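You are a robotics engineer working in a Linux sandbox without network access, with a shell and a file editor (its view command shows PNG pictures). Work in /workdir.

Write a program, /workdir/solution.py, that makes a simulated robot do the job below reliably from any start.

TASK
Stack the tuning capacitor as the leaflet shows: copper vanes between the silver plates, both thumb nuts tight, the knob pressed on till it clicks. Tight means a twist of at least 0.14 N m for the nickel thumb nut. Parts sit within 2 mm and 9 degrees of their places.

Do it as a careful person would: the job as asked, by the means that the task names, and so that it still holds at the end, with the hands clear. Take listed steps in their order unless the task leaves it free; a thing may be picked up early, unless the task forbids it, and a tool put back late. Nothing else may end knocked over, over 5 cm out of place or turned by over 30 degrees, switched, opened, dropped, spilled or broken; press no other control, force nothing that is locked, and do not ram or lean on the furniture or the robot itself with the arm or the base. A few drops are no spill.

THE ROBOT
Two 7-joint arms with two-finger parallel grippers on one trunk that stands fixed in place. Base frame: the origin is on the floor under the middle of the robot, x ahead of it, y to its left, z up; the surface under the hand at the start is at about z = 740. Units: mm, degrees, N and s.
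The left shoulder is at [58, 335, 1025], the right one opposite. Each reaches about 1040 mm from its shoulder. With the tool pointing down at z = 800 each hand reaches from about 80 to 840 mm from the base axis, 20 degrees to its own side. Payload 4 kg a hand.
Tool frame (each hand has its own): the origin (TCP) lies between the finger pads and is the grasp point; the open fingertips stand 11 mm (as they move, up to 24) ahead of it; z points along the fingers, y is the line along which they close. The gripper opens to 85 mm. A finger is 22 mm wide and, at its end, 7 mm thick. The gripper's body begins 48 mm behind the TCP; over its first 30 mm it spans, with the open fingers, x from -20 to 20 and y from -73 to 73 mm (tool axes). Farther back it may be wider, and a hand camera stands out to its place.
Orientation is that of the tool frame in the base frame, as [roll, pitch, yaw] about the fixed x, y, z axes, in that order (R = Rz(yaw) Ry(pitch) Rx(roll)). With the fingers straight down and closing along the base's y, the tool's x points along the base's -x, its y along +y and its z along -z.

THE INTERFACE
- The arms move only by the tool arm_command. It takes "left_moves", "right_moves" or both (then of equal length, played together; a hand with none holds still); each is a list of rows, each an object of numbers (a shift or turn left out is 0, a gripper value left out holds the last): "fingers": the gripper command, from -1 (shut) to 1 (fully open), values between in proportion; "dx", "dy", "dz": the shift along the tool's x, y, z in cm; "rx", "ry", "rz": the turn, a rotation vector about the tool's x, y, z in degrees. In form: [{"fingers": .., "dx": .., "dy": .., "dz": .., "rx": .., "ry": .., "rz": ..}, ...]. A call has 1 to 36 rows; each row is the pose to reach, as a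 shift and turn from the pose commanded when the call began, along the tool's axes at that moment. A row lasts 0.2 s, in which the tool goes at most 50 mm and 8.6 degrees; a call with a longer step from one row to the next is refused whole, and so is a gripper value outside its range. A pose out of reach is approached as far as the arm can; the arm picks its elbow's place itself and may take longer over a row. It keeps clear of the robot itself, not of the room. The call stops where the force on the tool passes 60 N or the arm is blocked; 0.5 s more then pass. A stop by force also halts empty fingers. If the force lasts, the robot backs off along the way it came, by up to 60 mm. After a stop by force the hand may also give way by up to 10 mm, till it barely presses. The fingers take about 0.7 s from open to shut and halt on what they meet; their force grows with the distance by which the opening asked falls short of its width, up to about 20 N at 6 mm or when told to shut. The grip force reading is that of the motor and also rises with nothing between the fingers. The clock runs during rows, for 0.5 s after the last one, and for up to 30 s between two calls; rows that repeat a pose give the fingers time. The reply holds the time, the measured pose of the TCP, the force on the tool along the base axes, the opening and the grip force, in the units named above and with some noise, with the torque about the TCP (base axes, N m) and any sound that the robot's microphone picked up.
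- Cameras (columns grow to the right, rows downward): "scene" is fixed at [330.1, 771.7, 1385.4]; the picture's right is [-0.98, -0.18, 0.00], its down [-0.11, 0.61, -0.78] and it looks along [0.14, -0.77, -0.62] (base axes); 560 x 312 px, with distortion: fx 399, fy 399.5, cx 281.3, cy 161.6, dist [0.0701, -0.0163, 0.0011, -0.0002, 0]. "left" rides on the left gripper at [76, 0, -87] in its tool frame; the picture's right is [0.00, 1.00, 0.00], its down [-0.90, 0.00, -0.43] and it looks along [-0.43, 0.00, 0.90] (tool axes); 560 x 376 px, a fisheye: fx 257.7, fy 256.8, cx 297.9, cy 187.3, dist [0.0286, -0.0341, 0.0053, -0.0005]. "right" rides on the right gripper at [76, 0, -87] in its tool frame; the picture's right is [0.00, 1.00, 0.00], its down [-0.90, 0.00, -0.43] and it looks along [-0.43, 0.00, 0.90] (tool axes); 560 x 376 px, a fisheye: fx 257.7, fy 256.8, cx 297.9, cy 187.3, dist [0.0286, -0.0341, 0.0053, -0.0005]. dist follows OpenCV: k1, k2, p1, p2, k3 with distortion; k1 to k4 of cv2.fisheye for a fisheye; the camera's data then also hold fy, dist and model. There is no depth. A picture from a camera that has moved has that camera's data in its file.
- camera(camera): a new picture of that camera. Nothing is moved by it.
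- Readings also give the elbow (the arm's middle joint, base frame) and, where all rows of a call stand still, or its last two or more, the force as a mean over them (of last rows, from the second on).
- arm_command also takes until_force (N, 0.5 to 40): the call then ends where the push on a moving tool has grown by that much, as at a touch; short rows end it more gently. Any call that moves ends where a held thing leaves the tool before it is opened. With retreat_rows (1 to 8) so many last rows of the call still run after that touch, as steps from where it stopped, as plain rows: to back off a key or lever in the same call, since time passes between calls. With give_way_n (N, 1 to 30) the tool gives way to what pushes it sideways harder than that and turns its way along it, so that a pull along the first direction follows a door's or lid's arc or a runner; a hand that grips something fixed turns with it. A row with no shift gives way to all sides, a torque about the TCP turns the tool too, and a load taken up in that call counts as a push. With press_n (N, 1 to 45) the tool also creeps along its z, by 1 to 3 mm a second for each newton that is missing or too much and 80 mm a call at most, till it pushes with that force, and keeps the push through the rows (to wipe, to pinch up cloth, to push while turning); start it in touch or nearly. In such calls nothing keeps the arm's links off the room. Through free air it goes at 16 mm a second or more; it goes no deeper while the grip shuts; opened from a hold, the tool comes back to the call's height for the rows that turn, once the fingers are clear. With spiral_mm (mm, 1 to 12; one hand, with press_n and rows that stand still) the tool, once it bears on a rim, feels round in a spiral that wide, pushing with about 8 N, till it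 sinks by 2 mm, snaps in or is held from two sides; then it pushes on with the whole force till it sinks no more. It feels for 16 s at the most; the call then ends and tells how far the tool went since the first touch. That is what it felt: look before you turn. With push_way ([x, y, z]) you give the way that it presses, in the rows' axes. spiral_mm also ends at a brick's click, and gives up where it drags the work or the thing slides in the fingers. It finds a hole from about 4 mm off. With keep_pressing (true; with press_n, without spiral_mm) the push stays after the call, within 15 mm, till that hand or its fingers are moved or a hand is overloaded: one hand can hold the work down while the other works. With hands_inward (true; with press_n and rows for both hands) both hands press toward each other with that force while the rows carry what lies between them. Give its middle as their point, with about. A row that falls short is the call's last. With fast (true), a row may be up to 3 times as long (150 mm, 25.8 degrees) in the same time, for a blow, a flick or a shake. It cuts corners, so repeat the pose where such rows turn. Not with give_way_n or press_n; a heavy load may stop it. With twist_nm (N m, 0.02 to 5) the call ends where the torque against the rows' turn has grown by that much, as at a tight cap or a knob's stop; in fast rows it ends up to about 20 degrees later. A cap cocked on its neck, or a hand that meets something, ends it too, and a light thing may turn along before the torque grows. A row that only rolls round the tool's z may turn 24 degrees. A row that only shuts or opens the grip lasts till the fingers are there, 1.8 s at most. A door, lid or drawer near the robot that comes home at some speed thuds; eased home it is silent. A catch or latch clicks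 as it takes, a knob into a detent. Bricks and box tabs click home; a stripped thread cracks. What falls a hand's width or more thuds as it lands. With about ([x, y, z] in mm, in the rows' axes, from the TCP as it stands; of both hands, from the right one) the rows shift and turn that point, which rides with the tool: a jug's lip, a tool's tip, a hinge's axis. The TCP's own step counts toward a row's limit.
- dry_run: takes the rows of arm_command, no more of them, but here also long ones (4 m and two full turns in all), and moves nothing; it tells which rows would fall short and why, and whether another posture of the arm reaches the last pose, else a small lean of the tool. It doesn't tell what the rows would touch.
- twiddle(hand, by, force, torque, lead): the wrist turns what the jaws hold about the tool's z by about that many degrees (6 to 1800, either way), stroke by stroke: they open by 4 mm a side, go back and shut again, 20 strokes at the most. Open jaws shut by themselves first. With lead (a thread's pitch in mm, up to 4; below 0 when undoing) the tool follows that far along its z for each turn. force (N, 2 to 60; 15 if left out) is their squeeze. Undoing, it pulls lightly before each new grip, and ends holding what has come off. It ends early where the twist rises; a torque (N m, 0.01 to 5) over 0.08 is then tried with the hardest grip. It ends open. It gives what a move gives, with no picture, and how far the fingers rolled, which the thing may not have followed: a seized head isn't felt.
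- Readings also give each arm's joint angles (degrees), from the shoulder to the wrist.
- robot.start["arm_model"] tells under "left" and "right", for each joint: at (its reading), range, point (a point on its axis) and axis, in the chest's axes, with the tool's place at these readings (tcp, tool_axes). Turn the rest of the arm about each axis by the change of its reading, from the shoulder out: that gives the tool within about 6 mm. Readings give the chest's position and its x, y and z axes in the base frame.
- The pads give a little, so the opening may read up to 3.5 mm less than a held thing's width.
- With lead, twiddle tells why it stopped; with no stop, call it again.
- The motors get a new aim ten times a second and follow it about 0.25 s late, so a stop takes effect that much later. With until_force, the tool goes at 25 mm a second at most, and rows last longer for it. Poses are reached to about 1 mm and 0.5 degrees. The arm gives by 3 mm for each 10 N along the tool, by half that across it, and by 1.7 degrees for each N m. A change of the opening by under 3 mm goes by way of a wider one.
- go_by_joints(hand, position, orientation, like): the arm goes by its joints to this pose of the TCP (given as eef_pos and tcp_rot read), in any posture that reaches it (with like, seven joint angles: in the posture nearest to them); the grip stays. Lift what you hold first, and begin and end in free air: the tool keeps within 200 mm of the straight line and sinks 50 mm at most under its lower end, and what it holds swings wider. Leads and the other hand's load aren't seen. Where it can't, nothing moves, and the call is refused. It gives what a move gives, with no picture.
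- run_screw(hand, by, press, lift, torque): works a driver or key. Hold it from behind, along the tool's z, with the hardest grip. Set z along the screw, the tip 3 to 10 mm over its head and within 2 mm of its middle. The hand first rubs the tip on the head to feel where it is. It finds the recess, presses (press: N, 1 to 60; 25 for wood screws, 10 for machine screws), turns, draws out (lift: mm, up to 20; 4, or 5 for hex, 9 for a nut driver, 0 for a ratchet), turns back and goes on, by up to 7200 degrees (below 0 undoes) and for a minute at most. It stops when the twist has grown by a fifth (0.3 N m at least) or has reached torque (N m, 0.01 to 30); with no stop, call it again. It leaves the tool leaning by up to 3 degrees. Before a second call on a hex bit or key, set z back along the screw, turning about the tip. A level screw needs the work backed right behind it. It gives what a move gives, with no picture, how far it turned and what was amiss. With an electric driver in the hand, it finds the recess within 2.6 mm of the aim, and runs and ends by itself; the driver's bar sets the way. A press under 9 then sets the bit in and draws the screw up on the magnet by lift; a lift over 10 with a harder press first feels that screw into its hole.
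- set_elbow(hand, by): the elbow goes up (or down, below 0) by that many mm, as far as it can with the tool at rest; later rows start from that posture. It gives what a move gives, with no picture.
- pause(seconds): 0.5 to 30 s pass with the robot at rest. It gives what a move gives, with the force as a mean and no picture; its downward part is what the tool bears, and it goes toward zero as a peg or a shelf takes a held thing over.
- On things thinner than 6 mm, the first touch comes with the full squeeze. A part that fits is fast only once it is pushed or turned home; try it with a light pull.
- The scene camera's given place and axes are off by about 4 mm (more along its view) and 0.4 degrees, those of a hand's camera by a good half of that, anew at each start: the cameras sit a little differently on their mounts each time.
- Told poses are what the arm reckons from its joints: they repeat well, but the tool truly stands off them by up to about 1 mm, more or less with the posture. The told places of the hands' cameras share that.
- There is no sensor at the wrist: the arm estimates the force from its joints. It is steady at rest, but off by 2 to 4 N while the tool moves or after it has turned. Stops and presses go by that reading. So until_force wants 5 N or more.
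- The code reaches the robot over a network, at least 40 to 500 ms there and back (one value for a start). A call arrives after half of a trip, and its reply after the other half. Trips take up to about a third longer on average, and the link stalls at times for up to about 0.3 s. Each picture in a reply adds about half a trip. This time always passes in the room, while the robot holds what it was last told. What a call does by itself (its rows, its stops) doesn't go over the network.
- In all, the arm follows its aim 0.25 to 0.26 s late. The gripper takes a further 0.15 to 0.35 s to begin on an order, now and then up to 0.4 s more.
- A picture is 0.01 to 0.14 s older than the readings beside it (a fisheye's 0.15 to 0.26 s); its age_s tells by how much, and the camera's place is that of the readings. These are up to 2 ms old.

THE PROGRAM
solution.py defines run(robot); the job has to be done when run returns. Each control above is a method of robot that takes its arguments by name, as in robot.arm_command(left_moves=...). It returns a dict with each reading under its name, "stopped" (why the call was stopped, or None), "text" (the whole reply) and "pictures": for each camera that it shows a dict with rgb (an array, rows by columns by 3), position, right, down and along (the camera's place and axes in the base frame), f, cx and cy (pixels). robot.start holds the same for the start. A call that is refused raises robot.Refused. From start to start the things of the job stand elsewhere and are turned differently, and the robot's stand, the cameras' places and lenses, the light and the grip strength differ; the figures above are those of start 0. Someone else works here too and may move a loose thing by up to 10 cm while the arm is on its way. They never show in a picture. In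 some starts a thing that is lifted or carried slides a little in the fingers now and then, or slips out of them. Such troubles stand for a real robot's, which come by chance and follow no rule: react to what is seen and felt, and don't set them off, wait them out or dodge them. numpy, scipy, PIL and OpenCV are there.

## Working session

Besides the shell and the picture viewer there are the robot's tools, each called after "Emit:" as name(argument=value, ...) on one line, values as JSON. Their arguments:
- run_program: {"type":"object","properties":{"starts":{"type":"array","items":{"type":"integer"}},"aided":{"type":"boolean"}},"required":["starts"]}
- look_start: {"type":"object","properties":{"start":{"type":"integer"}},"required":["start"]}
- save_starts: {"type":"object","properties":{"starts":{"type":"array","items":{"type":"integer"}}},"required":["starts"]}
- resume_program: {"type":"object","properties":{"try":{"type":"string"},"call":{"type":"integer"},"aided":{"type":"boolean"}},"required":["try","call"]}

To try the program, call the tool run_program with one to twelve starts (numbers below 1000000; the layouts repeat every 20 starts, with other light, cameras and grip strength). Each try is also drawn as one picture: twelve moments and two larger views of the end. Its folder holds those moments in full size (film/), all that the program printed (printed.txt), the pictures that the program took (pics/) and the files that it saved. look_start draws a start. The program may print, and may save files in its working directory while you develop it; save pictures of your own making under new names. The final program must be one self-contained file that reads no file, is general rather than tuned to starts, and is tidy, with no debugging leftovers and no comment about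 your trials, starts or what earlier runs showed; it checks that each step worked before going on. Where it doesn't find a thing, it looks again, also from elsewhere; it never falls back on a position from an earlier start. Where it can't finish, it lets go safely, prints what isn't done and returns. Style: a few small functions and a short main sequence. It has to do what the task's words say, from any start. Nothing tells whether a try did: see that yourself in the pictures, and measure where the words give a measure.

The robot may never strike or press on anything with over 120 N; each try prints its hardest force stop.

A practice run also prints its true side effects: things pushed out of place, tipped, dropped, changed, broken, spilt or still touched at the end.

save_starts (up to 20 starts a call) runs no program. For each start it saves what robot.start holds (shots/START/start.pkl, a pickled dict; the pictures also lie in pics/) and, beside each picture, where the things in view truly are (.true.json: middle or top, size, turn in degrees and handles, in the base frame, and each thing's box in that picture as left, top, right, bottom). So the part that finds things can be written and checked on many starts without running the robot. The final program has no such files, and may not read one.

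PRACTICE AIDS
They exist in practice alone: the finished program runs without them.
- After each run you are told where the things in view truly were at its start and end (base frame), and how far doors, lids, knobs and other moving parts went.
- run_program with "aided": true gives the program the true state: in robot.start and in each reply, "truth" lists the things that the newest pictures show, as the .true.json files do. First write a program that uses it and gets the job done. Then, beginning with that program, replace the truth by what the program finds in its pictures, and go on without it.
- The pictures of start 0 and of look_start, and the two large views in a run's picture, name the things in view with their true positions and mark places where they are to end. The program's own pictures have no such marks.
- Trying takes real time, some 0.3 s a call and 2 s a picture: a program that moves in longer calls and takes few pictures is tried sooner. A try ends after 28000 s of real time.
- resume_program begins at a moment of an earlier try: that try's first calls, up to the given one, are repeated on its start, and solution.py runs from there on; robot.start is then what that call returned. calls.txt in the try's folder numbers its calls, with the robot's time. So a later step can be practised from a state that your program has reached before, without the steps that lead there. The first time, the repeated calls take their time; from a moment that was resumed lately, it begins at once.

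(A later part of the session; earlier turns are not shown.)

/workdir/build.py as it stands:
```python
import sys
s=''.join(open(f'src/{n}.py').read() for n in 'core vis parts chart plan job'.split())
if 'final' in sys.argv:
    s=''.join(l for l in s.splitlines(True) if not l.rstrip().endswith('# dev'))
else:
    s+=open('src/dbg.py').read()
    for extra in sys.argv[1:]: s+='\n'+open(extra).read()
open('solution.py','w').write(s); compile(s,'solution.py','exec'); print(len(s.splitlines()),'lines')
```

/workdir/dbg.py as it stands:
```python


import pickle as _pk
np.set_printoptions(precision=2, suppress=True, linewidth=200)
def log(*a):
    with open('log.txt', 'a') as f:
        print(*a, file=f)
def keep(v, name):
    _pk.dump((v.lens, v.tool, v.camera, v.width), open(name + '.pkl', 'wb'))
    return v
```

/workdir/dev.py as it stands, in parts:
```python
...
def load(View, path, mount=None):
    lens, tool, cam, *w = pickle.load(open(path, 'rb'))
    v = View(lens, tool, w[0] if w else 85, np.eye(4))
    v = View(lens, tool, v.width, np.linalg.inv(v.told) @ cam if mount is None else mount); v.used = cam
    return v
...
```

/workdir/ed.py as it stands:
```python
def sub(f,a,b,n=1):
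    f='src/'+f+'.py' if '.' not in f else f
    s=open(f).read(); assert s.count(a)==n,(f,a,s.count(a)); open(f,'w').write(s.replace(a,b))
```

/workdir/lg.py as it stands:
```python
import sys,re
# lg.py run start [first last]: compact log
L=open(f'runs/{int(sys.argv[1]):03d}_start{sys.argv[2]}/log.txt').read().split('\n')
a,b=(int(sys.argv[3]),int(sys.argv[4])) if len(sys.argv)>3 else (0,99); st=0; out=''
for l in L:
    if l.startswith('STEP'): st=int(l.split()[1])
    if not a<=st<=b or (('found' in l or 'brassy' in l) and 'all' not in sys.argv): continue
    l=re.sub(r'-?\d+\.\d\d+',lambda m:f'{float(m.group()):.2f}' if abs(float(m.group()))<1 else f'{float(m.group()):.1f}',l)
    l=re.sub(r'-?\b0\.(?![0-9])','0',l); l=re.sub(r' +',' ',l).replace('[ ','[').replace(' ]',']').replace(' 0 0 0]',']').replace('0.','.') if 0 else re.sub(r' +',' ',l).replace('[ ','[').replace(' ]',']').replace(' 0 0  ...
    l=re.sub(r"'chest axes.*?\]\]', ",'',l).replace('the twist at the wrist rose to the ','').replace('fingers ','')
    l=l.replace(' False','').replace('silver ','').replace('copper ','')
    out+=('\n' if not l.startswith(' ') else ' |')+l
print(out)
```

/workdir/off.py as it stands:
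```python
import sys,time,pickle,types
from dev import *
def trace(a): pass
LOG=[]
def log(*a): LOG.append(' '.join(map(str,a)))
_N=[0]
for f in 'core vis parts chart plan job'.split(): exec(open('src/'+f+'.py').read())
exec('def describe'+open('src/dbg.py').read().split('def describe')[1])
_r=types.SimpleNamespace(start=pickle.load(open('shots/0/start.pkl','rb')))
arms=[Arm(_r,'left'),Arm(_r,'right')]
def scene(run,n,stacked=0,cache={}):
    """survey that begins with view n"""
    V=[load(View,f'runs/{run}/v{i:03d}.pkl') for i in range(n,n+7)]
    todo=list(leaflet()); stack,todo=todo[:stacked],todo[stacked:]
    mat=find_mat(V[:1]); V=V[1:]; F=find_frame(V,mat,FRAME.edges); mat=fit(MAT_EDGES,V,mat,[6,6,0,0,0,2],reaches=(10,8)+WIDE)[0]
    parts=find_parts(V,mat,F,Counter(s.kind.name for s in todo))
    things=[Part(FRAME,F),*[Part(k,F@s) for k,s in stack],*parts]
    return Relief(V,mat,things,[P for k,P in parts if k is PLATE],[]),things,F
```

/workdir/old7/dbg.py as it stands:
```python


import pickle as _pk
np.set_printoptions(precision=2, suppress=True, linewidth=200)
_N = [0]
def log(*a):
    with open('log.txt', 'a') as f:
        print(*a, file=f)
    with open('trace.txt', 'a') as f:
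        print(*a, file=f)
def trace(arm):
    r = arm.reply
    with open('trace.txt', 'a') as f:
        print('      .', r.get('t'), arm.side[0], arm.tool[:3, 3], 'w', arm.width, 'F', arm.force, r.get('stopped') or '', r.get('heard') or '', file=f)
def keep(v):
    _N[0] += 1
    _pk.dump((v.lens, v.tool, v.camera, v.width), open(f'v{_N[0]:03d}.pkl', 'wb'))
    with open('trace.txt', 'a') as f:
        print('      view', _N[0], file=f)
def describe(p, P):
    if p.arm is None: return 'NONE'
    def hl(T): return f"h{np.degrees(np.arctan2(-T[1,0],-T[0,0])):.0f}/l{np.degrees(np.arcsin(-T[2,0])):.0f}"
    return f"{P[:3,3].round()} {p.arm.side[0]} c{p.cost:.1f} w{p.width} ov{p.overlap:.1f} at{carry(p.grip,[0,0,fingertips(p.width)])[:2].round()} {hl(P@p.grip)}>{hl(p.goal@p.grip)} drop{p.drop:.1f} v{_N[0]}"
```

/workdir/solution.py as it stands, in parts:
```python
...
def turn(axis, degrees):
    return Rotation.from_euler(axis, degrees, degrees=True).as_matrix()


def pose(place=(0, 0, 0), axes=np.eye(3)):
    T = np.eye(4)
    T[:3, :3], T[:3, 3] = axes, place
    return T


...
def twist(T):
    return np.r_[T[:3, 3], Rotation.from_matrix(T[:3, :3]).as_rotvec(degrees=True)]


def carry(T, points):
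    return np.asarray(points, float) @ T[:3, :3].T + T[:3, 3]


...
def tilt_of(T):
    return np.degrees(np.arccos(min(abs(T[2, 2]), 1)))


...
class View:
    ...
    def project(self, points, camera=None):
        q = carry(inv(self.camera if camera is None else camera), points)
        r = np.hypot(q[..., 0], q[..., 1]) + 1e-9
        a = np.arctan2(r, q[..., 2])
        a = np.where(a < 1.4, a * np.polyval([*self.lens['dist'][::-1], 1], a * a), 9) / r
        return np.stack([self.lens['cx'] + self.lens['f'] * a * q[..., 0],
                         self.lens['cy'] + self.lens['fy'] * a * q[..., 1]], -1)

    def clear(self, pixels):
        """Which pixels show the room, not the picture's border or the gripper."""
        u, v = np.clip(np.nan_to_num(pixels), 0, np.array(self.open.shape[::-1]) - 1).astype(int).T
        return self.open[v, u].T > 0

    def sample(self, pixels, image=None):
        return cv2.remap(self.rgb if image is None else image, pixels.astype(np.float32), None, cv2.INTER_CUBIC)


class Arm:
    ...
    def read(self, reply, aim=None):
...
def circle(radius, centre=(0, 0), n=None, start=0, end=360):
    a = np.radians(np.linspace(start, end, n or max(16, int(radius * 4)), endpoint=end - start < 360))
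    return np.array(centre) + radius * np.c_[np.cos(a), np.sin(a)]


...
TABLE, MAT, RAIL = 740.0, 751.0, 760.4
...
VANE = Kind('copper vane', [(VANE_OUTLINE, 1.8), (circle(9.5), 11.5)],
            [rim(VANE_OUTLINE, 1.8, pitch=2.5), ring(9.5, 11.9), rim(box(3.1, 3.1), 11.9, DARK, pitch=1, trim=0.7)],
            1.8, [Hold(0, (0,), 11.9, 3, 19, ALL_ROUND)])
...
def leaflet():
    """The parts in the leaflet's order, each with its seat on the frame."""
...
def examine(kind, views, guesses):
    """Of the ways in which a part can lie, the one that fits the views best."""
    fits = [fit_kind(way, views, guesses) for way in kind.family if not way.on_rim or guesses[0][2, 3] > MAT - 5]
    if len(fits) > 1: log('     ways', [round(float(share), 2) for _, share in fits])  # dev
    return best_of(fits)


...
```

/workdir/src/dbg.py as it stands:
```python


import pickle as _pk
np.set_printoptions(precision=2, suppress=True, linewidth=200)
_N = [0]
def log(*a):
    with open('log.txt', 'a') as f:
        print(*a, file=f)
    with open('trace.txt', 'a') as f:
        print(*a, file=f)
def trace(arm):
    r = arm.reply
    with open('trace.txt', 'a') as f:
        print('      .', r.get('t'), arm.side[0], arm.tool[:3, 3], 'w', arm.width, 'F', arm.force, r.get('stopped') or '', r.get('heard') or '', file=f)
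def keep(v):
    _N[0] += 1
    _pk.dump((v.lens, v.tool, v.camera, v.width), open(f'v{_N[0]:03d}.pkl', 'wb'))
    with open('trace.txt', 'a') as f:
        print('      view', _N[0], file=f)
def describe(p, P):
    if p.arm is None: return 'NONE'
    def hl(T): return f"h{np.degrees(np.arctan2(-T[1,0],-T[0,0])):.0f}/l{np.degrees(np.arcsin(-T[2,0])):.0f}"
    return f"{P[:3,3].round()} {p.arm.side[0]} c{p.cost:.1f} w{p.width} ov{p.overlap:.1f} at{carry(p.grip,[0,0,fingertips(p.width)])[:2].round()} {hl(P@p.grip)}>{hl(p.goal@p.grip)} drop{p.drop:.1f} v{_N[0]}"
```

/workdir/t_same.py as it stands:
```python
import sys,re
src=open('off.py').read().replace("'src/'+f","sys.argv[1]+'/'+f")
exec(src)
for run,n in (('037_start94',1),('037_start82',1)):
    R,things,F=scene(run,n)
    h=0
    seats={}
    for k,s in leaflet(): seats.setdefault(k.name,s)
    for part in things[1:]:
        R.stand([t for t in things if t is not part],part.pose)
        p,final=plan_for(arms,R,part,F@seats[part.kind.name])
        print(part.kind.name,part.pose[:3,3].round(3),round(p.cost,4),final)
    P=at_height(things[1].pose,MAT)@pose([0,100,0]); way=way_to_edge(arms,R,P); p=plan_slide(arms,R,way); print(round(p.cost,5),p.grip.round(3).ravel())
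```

```bash
cd /workdir; uptime; ps aux --sort=-%cpu | head -4 | cut -c1-150; for d in runs/042_start118 runs/042_start211 runs/039_start116 runs/039_start118 runs/039_start100; do echo $d; ls -l --time-style=full-iso $d/v001.pkl $d/v050.pkl $d/v100.pkl $d/calls.txt $d/film.png | awk '{print $7,$9}' | cut -c1-8,19- | tr '\n' ' '; echo; done; python lg.py 42 118 1 3 | sed 's/ *| ways [^|]*//g' | cut -c1-640 | head -32
```

```text
 19:23:26 up 20:24,  0 users,  load average: 0.50, 0.16, 0.06
USER       PID %CPU %MEM    VSZ   RSS TTY      STAT START   TIME COMMAND
root      8118  0.5  0.0      0     0 ?        I    10:33   2:44 [kdamond.0]
root         1  0.4  0.3  66292 14176 ?        S<Ll Dec22   5:49 /process_api --firecracker-init --addr 0.0.0.0:2024 --max-ws-buffer-size 32768 --bloc
runs/042_start118
00:00:00 runs/042_start118/calls.txt 00:00:00 runs/042_start118/film.png 18:12:23 runs/042_start118/v001.pkl 18:18:41 runs/042_start118/v050.pkl 18:27:37 runs/042_start118/v100.pkl 
runs/042_start211
00:00:00 runs/042_start211/calls.txt 00:00:00 runs/042_start211/film.png 18:12:25 runs/042_start211/v001.pkl 18:18:20 runs/042_start211/v050.pkl 18:26:31 runs/042_start211/v100.pkl 
runs/039_start116
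00:00:00 runs/039_start116/calls.txt 00:00:00 runs/039_start116/film.png 16:39:26 runs/039_start116/v001.pkl 16:48:27 runs/039_start116/v050.pkl 16:57:25 runs/039_start116/v100.pkl 
runs/039_start118
00:00:00 runs/039_start118/calls.txt 00:00:00 runs/039_start118/film.png 16:38:16 runs/039_start118/v001.pkl 16:48:31 runs/039_start118/v050.pkl 16:57:44 runs/039_start118/v100.pkl 
runs/039_start100
00:00:00 runs/039_start100/calls.txt 00:00:00 runs/039_start100/film.png 16:40:20 runs/039_start100/v001.pkl 16:49:17 runs/039_start100/v050.pkl 16:58:28 runs/039_start100/v100.pkl 

STEP 1 spacer 0 197.1 | inspect spacer 56 [1.7 0.31 0 0 0 35.4] 0.0
MISHAP the spacer is not where it was 206.9
STEP 1 spacer 1 206.9
frame [523.8 91.4 750.0 0 0 -72.7] 0.51| inspect spacer 0 [0.05 0.2 0] 0.66 | plan True [473. 230. 751.] l c0.9 w13 ov9.0 at[0 0] h180/l0>h152/l0 drop0.0 v32 | near [0.04 0.06 0.02] 0.75 | held [-0.11 0.73 0] 0.89 width 12.7 29.2 | frame [0.8 0.46 0.18 0 0 0.16] 0.82 | same [-0.35 -0.03 0.03] 0.8 slid [-0.01 -0.05 0.35 0 -1.4 0] 0.91 | down 0.5 0.0  | frame [-0.31 -0.52 -0.38 0 0 -0.05] 0.84 | on frame [0.26 -0.04 -0.24] 0.59
STEP 2 spacer 0 303.4 | inspect spacer 0 [0.47 -0.77 0] 0.69 | plan True [640. 176. 751.] l c0.9 w13 ov9.0 at[0 0] h-165/l0>h-163/l0 drop0.0 v39 | near [0.2 0.2 -0.02] 0.78 | held [-0.29 0.37 0] 0.84 width 12.7 29.8 | frame [0.2 0.15 0.35] 0.93 | same [-0.11 0.07 0.01] 1.0 slid [-0.03 0.05 0.25 -0.14 0.49 0] 1.0 | down 0.4 0.0  | frame [-0.09 0.08 -0.21 0 0 -0.1] 0.88 | on frame [-0.09 -0.06 1.9] 0.41
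MISHAP the spacer is not on its seat 348.2
STEP 2 spacer 1 348.2
frame [524.8 90.5 751.7 0 0 -72.5] 0.5| frame [-0.88 -0.74 -0.09 0 0 -0.18] 0.88 | on frame [-0.03 0.08 0.87] 0.59
STEP 3 vane 0 412.4| inspect vane 75 [0.01 0.22 -8.7 -2.5 -9.5 -0.75] 0.67 | plan True NONE | push [511. -120. 742.] l c7.2 w0 ov0.0 at[-2. -58.] h80/l0>h80/l0 drop0.0 v56 [519.6 -70.4]
MISHAP the vane lay too close to something and was pushed clear 444.2
STEP 3 vane 1 444.2
frame [524.7 90.8 750.8 0 0 -72.3] 0.54| inspect vane 75 [-0.66 0.01 -8.1 1.9 -1.4 -2.4] 0.88 | plan True NONE | push [598. -120. 743.] l c8.7 w0 ov0.0 at[-29. -32.] h130/l0>h130/l0 drop0.0 v65 [636.0 -87.5]
MISHAP the vane lay too close to something and was pushed clear 523.4
STEP 3 vane 2 523.4
frame [525.7 91.0 752.4 0 0 -72.7] 0.52| push [519. -77. 743.] l c8.9 w0 ov0.0 at[-27. 12.] h160/l0>h160/l0 drop0.0 v72 [565.5 -94.0]
MISHAP the vane lay too close to something and was pushed clear 586.1
STEP 3 vane 3 586.1
frame [525.4 90.5 752.0 0 0 -72.8] 0.58
calibrate left [524.2 90.9 751. 0 0 -72.6] 0.68 [-1.3 1.4 2.5 -0.09 0.33 -0.05]| inspect vane 75 [-1.9 0.2 -6.4 3.1 6.6 -3.4] 0.68 | plan True NONE | push [556. -91. 745.] l c7.4 w0 ov0.0 at[26. 53.] h150/l0>h150/l0 drop0.0 v86 [531.0 -134.1]
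MISHAP the vane lay too close to something and was pushed clear 704.7
STEP 3 vane 4 704.7
frame [523.9 90.4 750.6 0 0 -72.3] 0.58| inspect vane 0 [-0.7 -0.24 0 0 0 0.77] 0.84 | plan True [620. -102. 751.] l c1.2 w19 ov7.0 at[0 0] h-168/l-10>h123/l-10 drop0.0 v94 | near [0.2 0.47 0.77 0 0 0.05] 0.9 | held [0.06 0.62 -0.03 0 0 -0.54] 0.93 width 18.9 29.9 | frame [-0.3 0.28 0.45 0 0 -0.3] 0.74 | same [0.15 -0.68 0 0 0 -0.31] 0.46 slid [0.37 -0.05 0.53 0.43 -1.4 -0.72] 0.37 | down 1.1 0.0  | frame [0.13 0.27 -0.44] 0.89 | on frame [0.35 0.1 0.23 0 0 0.04] 0.37
MISHAP the vane is not on its seat 806.4
STEP 3 vane 5 806.4
frame [524.6 90.3 752.0 0 0 -72.6] 0.5| frame [-0.46 -0.27 0.17 0 0 0.01] 0.84 | on frame [-0.23 -0.13 -0.1 0 0 0.09] 0.35
MISHAP a vane is missing 873.6
STEP 3 vane 6 873.6
frame [523.7 90.1 750.5 0 0 -72.5] 0.58| frame [-0.49 0.8 -0.01 0 0 -0.16] 0.89 | on frame [-0.11 0.05 0.21 0 0 0.08] 0.37
MISHAP a vane is missing 939.1
STEP 3 vane 7 939.1
frame [525.2 90.9 752.4 0 0 -72.7] 0.53| frame [-0.44 -0.93 -0.25 0 0 0.07] 0.87 | on frame [-0.19 -0.18 0.06 0 0 0.11] 0.38
```

```bash
cd /workdir; python - <<'E'
from ed import sub
sub('chart',"""        if better > share + 0.1 and carry(askew, kind.hull)[:, 2].min() < RAIL + 1:
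""","""        rests = askew[2, 3] > min(P[2, 3], MAT) - 3 and carry(askew, kind.hull)[:, 2].min() < RAIL + 1
        if rests and better > share + 0.1:
""")
sub('chart',"""def hides_brass(views, P):
""",'''def colours_at(views, points):
    """The colours that the views show at some points."""
    return np.vstack([view.sample(view.project(points[None]))[view.clear(view.project(points[None]))] for view in views])


def glare(views, kind, P):
    """The share of a part's edges that is lost in pure white."""
    colours = colours_at(views, carry(P, kind.edges[:, :3]))
    return np.sum(colours.min(1) > 247) / (len(colours) + 1)


def hides_brass(views, P):
''')
sub('chart',"""    points = carry(P, [(x, y, 0) for side in (45, -45) for x, y in circle(5.2, (0, side))])[None]
    colours = np.vstack([view.sample(view.project(points))[view.clear(view.project(points))] for view in views])
""","""    colours = colours_at(views, carry(P, [(x, y, 0) for side in (45, -45) for x, y in circle(5.2, (0, side))]))
""")
sub('chart',"""    return np.vstack([view.sample(view.project(points[None]))[view.clear(view.project(points[None]))] for view in views])
""","""    pixels = [view.project(points[None]) for view in views]
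    return np.vstack([view.sample(at)[view.clear(at)] for view, at in zip(views, pixels)])
""")
sub('job',"""        return P if share > (0.42 if self.threaded else 0.56) else None
""","""        return P if share > (0.42 - 0.25 * glare(views, kind, guesses[0]) if self.threaded else 0.56) else None
""")
E
cat > t3.py <<'E'
exec(open('off.py').read())
np.set_printoptions(precision=2,suppress=True)
d='runs/042_start118'; F=pose([524.4,90.7,751],turn('z',-72.7)); V=[]; steps=list(leaflet()); n=0
L=lambda n:load(View,f'{d}/v{n:03d}.pkl')
for l in open(d+'/trace.txt'):
    if l.startswith('      view'): V.append(int(l.split()[1]))
    if l.startswith('STEP'): st=int(l.split()[1])
    if 'on frame' in l and n<8:
        n+=1; vs=[L(k) for k in V[-2:]]; k,s=steps[st]
        print(st,l.split()[-1],'needed',round(0.42-0.25*glare(vs,k,F@s),2),hides_brass(vs,F@steps[0][1]))
for ns,P in (((55,),pose([511,-120,751])),((55,56),pose([511,-120,751])),((64,),pose([598,-120,751])),((64,65),pose([598,-120,751]))):
    p,s=examine(VANE,[L(k) for k in ns],[P]); print(ns,p.kind.tip,twist(p.pose),round(s,2),LOG[-1])
E
python t3.py; python build.py final; awk 'length>120' solution.py | wc -l; grep -c "log(\|trace(\|# dev" solution.py
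```

```text
0 0.2 needed 0.2 True
1 0.59 needed 0.35 True
2 0.41 needed 0.3 True
2 0.59 needed 0.32 False
3 0.37 needed 0.28 False
3 0.35 needed 0.29 False
3 0.37 needed 0.29 False
3 0.38 needed 0.29 False
(55,) 0 [ 510.6  -119.6   756.15    0.5     2.6     0.37] 0.82      ways [0.82, 0.61, 0.59]
(55, 56) 0 [ 509.46 -119.72  753.12    2.16    0.97   -0.31] 0.58      ways [0.58, 0.48, 0.49]
(64,) 0 [ 597.84 -120.32  753.92    0.84    0.13    0.14] 0.88      ways [0.88, 0.74, 0.57]
(64, 65) 0 [ 597.31 -119.96  751.      0.      0.      0.3 ] 0.81      ways [0.81, 0.56, 0.55]
1378 lines
0
1
```

```bash
cd /workdir; python - <<'E'
from ed import sub
sub('chart',"""        rests = askew[2, 3] > min(P[2, 3], MAT) - 3 and carry(askew, kind.hull)[:, 2].min() < RAIL + 1
        if rests and better > share + 0.1:
""","""        floats = carry(askew, kind.hull)[:, 2].min() > (RAIL if tilt_of(askew) > 5 else P[2, 3]) + 1
        sunk = askew[2, 3] < min(P[2, 3], MAT) - 3
        if better > share + 0.1 and not (floats or sunk):
""")
E
python t3.py | tail -4; python build.py final; python -c "import solution"; rm -rf old8; cp -r src old8; cp solution.py final_043.py; grep -n "#" solution.py | cut -c1-110
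```

```text
(55,) 0 [ 510.19 -119.72  751.      0.      0.     -2.05] 0.63      ways [0.63, 0.61, 0.59]
(55, 56) 0 [ 509.46 -119.72  753.12    2.16    0.97   -0.31] 0.58      ways [0.58, 0.48, 0.49]
(64,) 0 [ 597.26 -120.03  751.      0.      0.      0.52] 0.74      ways [0.74, 0.74, 0.57]
(64, 65) 0 [ 597.31 -119.96  751.      0.      0.      0.3 ] 0.81      ways [0.81, 0.56, 0.55]
1379 lines
18:# ---------------------------------------------------------------- poses (mm, degrees)
67:# ---------------------------------------------------------------- the robot
208:# ---------------------------------------------------------------- edge models and their fit to pictures
326:# ---------------------------------------------------------------- the kit (x runs from the shaft to the r
438:# ---------------------------------------------------------------- finding the things
648:# ---------------------------------------------------------------- choosing a hold
910:# ---------------------------------------------------------------- the work
938:    # -- moving
988:    # -- looking
1072:    # -- handling
```

```bash
cd /workdir; python - <<'E'
from ed import sub
sub('chart',"""        if better > share + 0.1 and not (floats or sunk):
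            P, share = askew, better - 0.02 - 0.004 * tilt_of(askew)
""","""        if better > share + 0.1 and not sunk:
            P, share = P if floats else askew, better - 0.02 - 0.004 * tilt_of(askew)
""")
E
python t3.py | tail -4; python t_same.py src > /tmp/b.txt 2>&1; diff /tmp/a.txt /tmp/b.txt | head -6; python build.py final; python -c "import solution"; rm -rf old8; cp -r src old8; cp solution.py final_043.py
```

```text
(55,) 0 [ 510.19 -119.72  751.      0.      0.     -2.05] 0.82      ways [0.82, 0.61, 0.59]
(55, 56) 0 [ 509.46 -119.72  753.12    2.16    0.97   -0.31] 0.58      ways [0.58, 0.48, 0.49]
(64,) 0 [ 597.26 -120.03  751.      0.      0.      0.52] 0.88      ways [0.88, 0.74, 0.57]
(64, 65) 0 [ 597.31 -119.96  751.      0.      0.      0.3 ] 0.81      ways [0.81, 0.56, 0.55]
1379 lines
```

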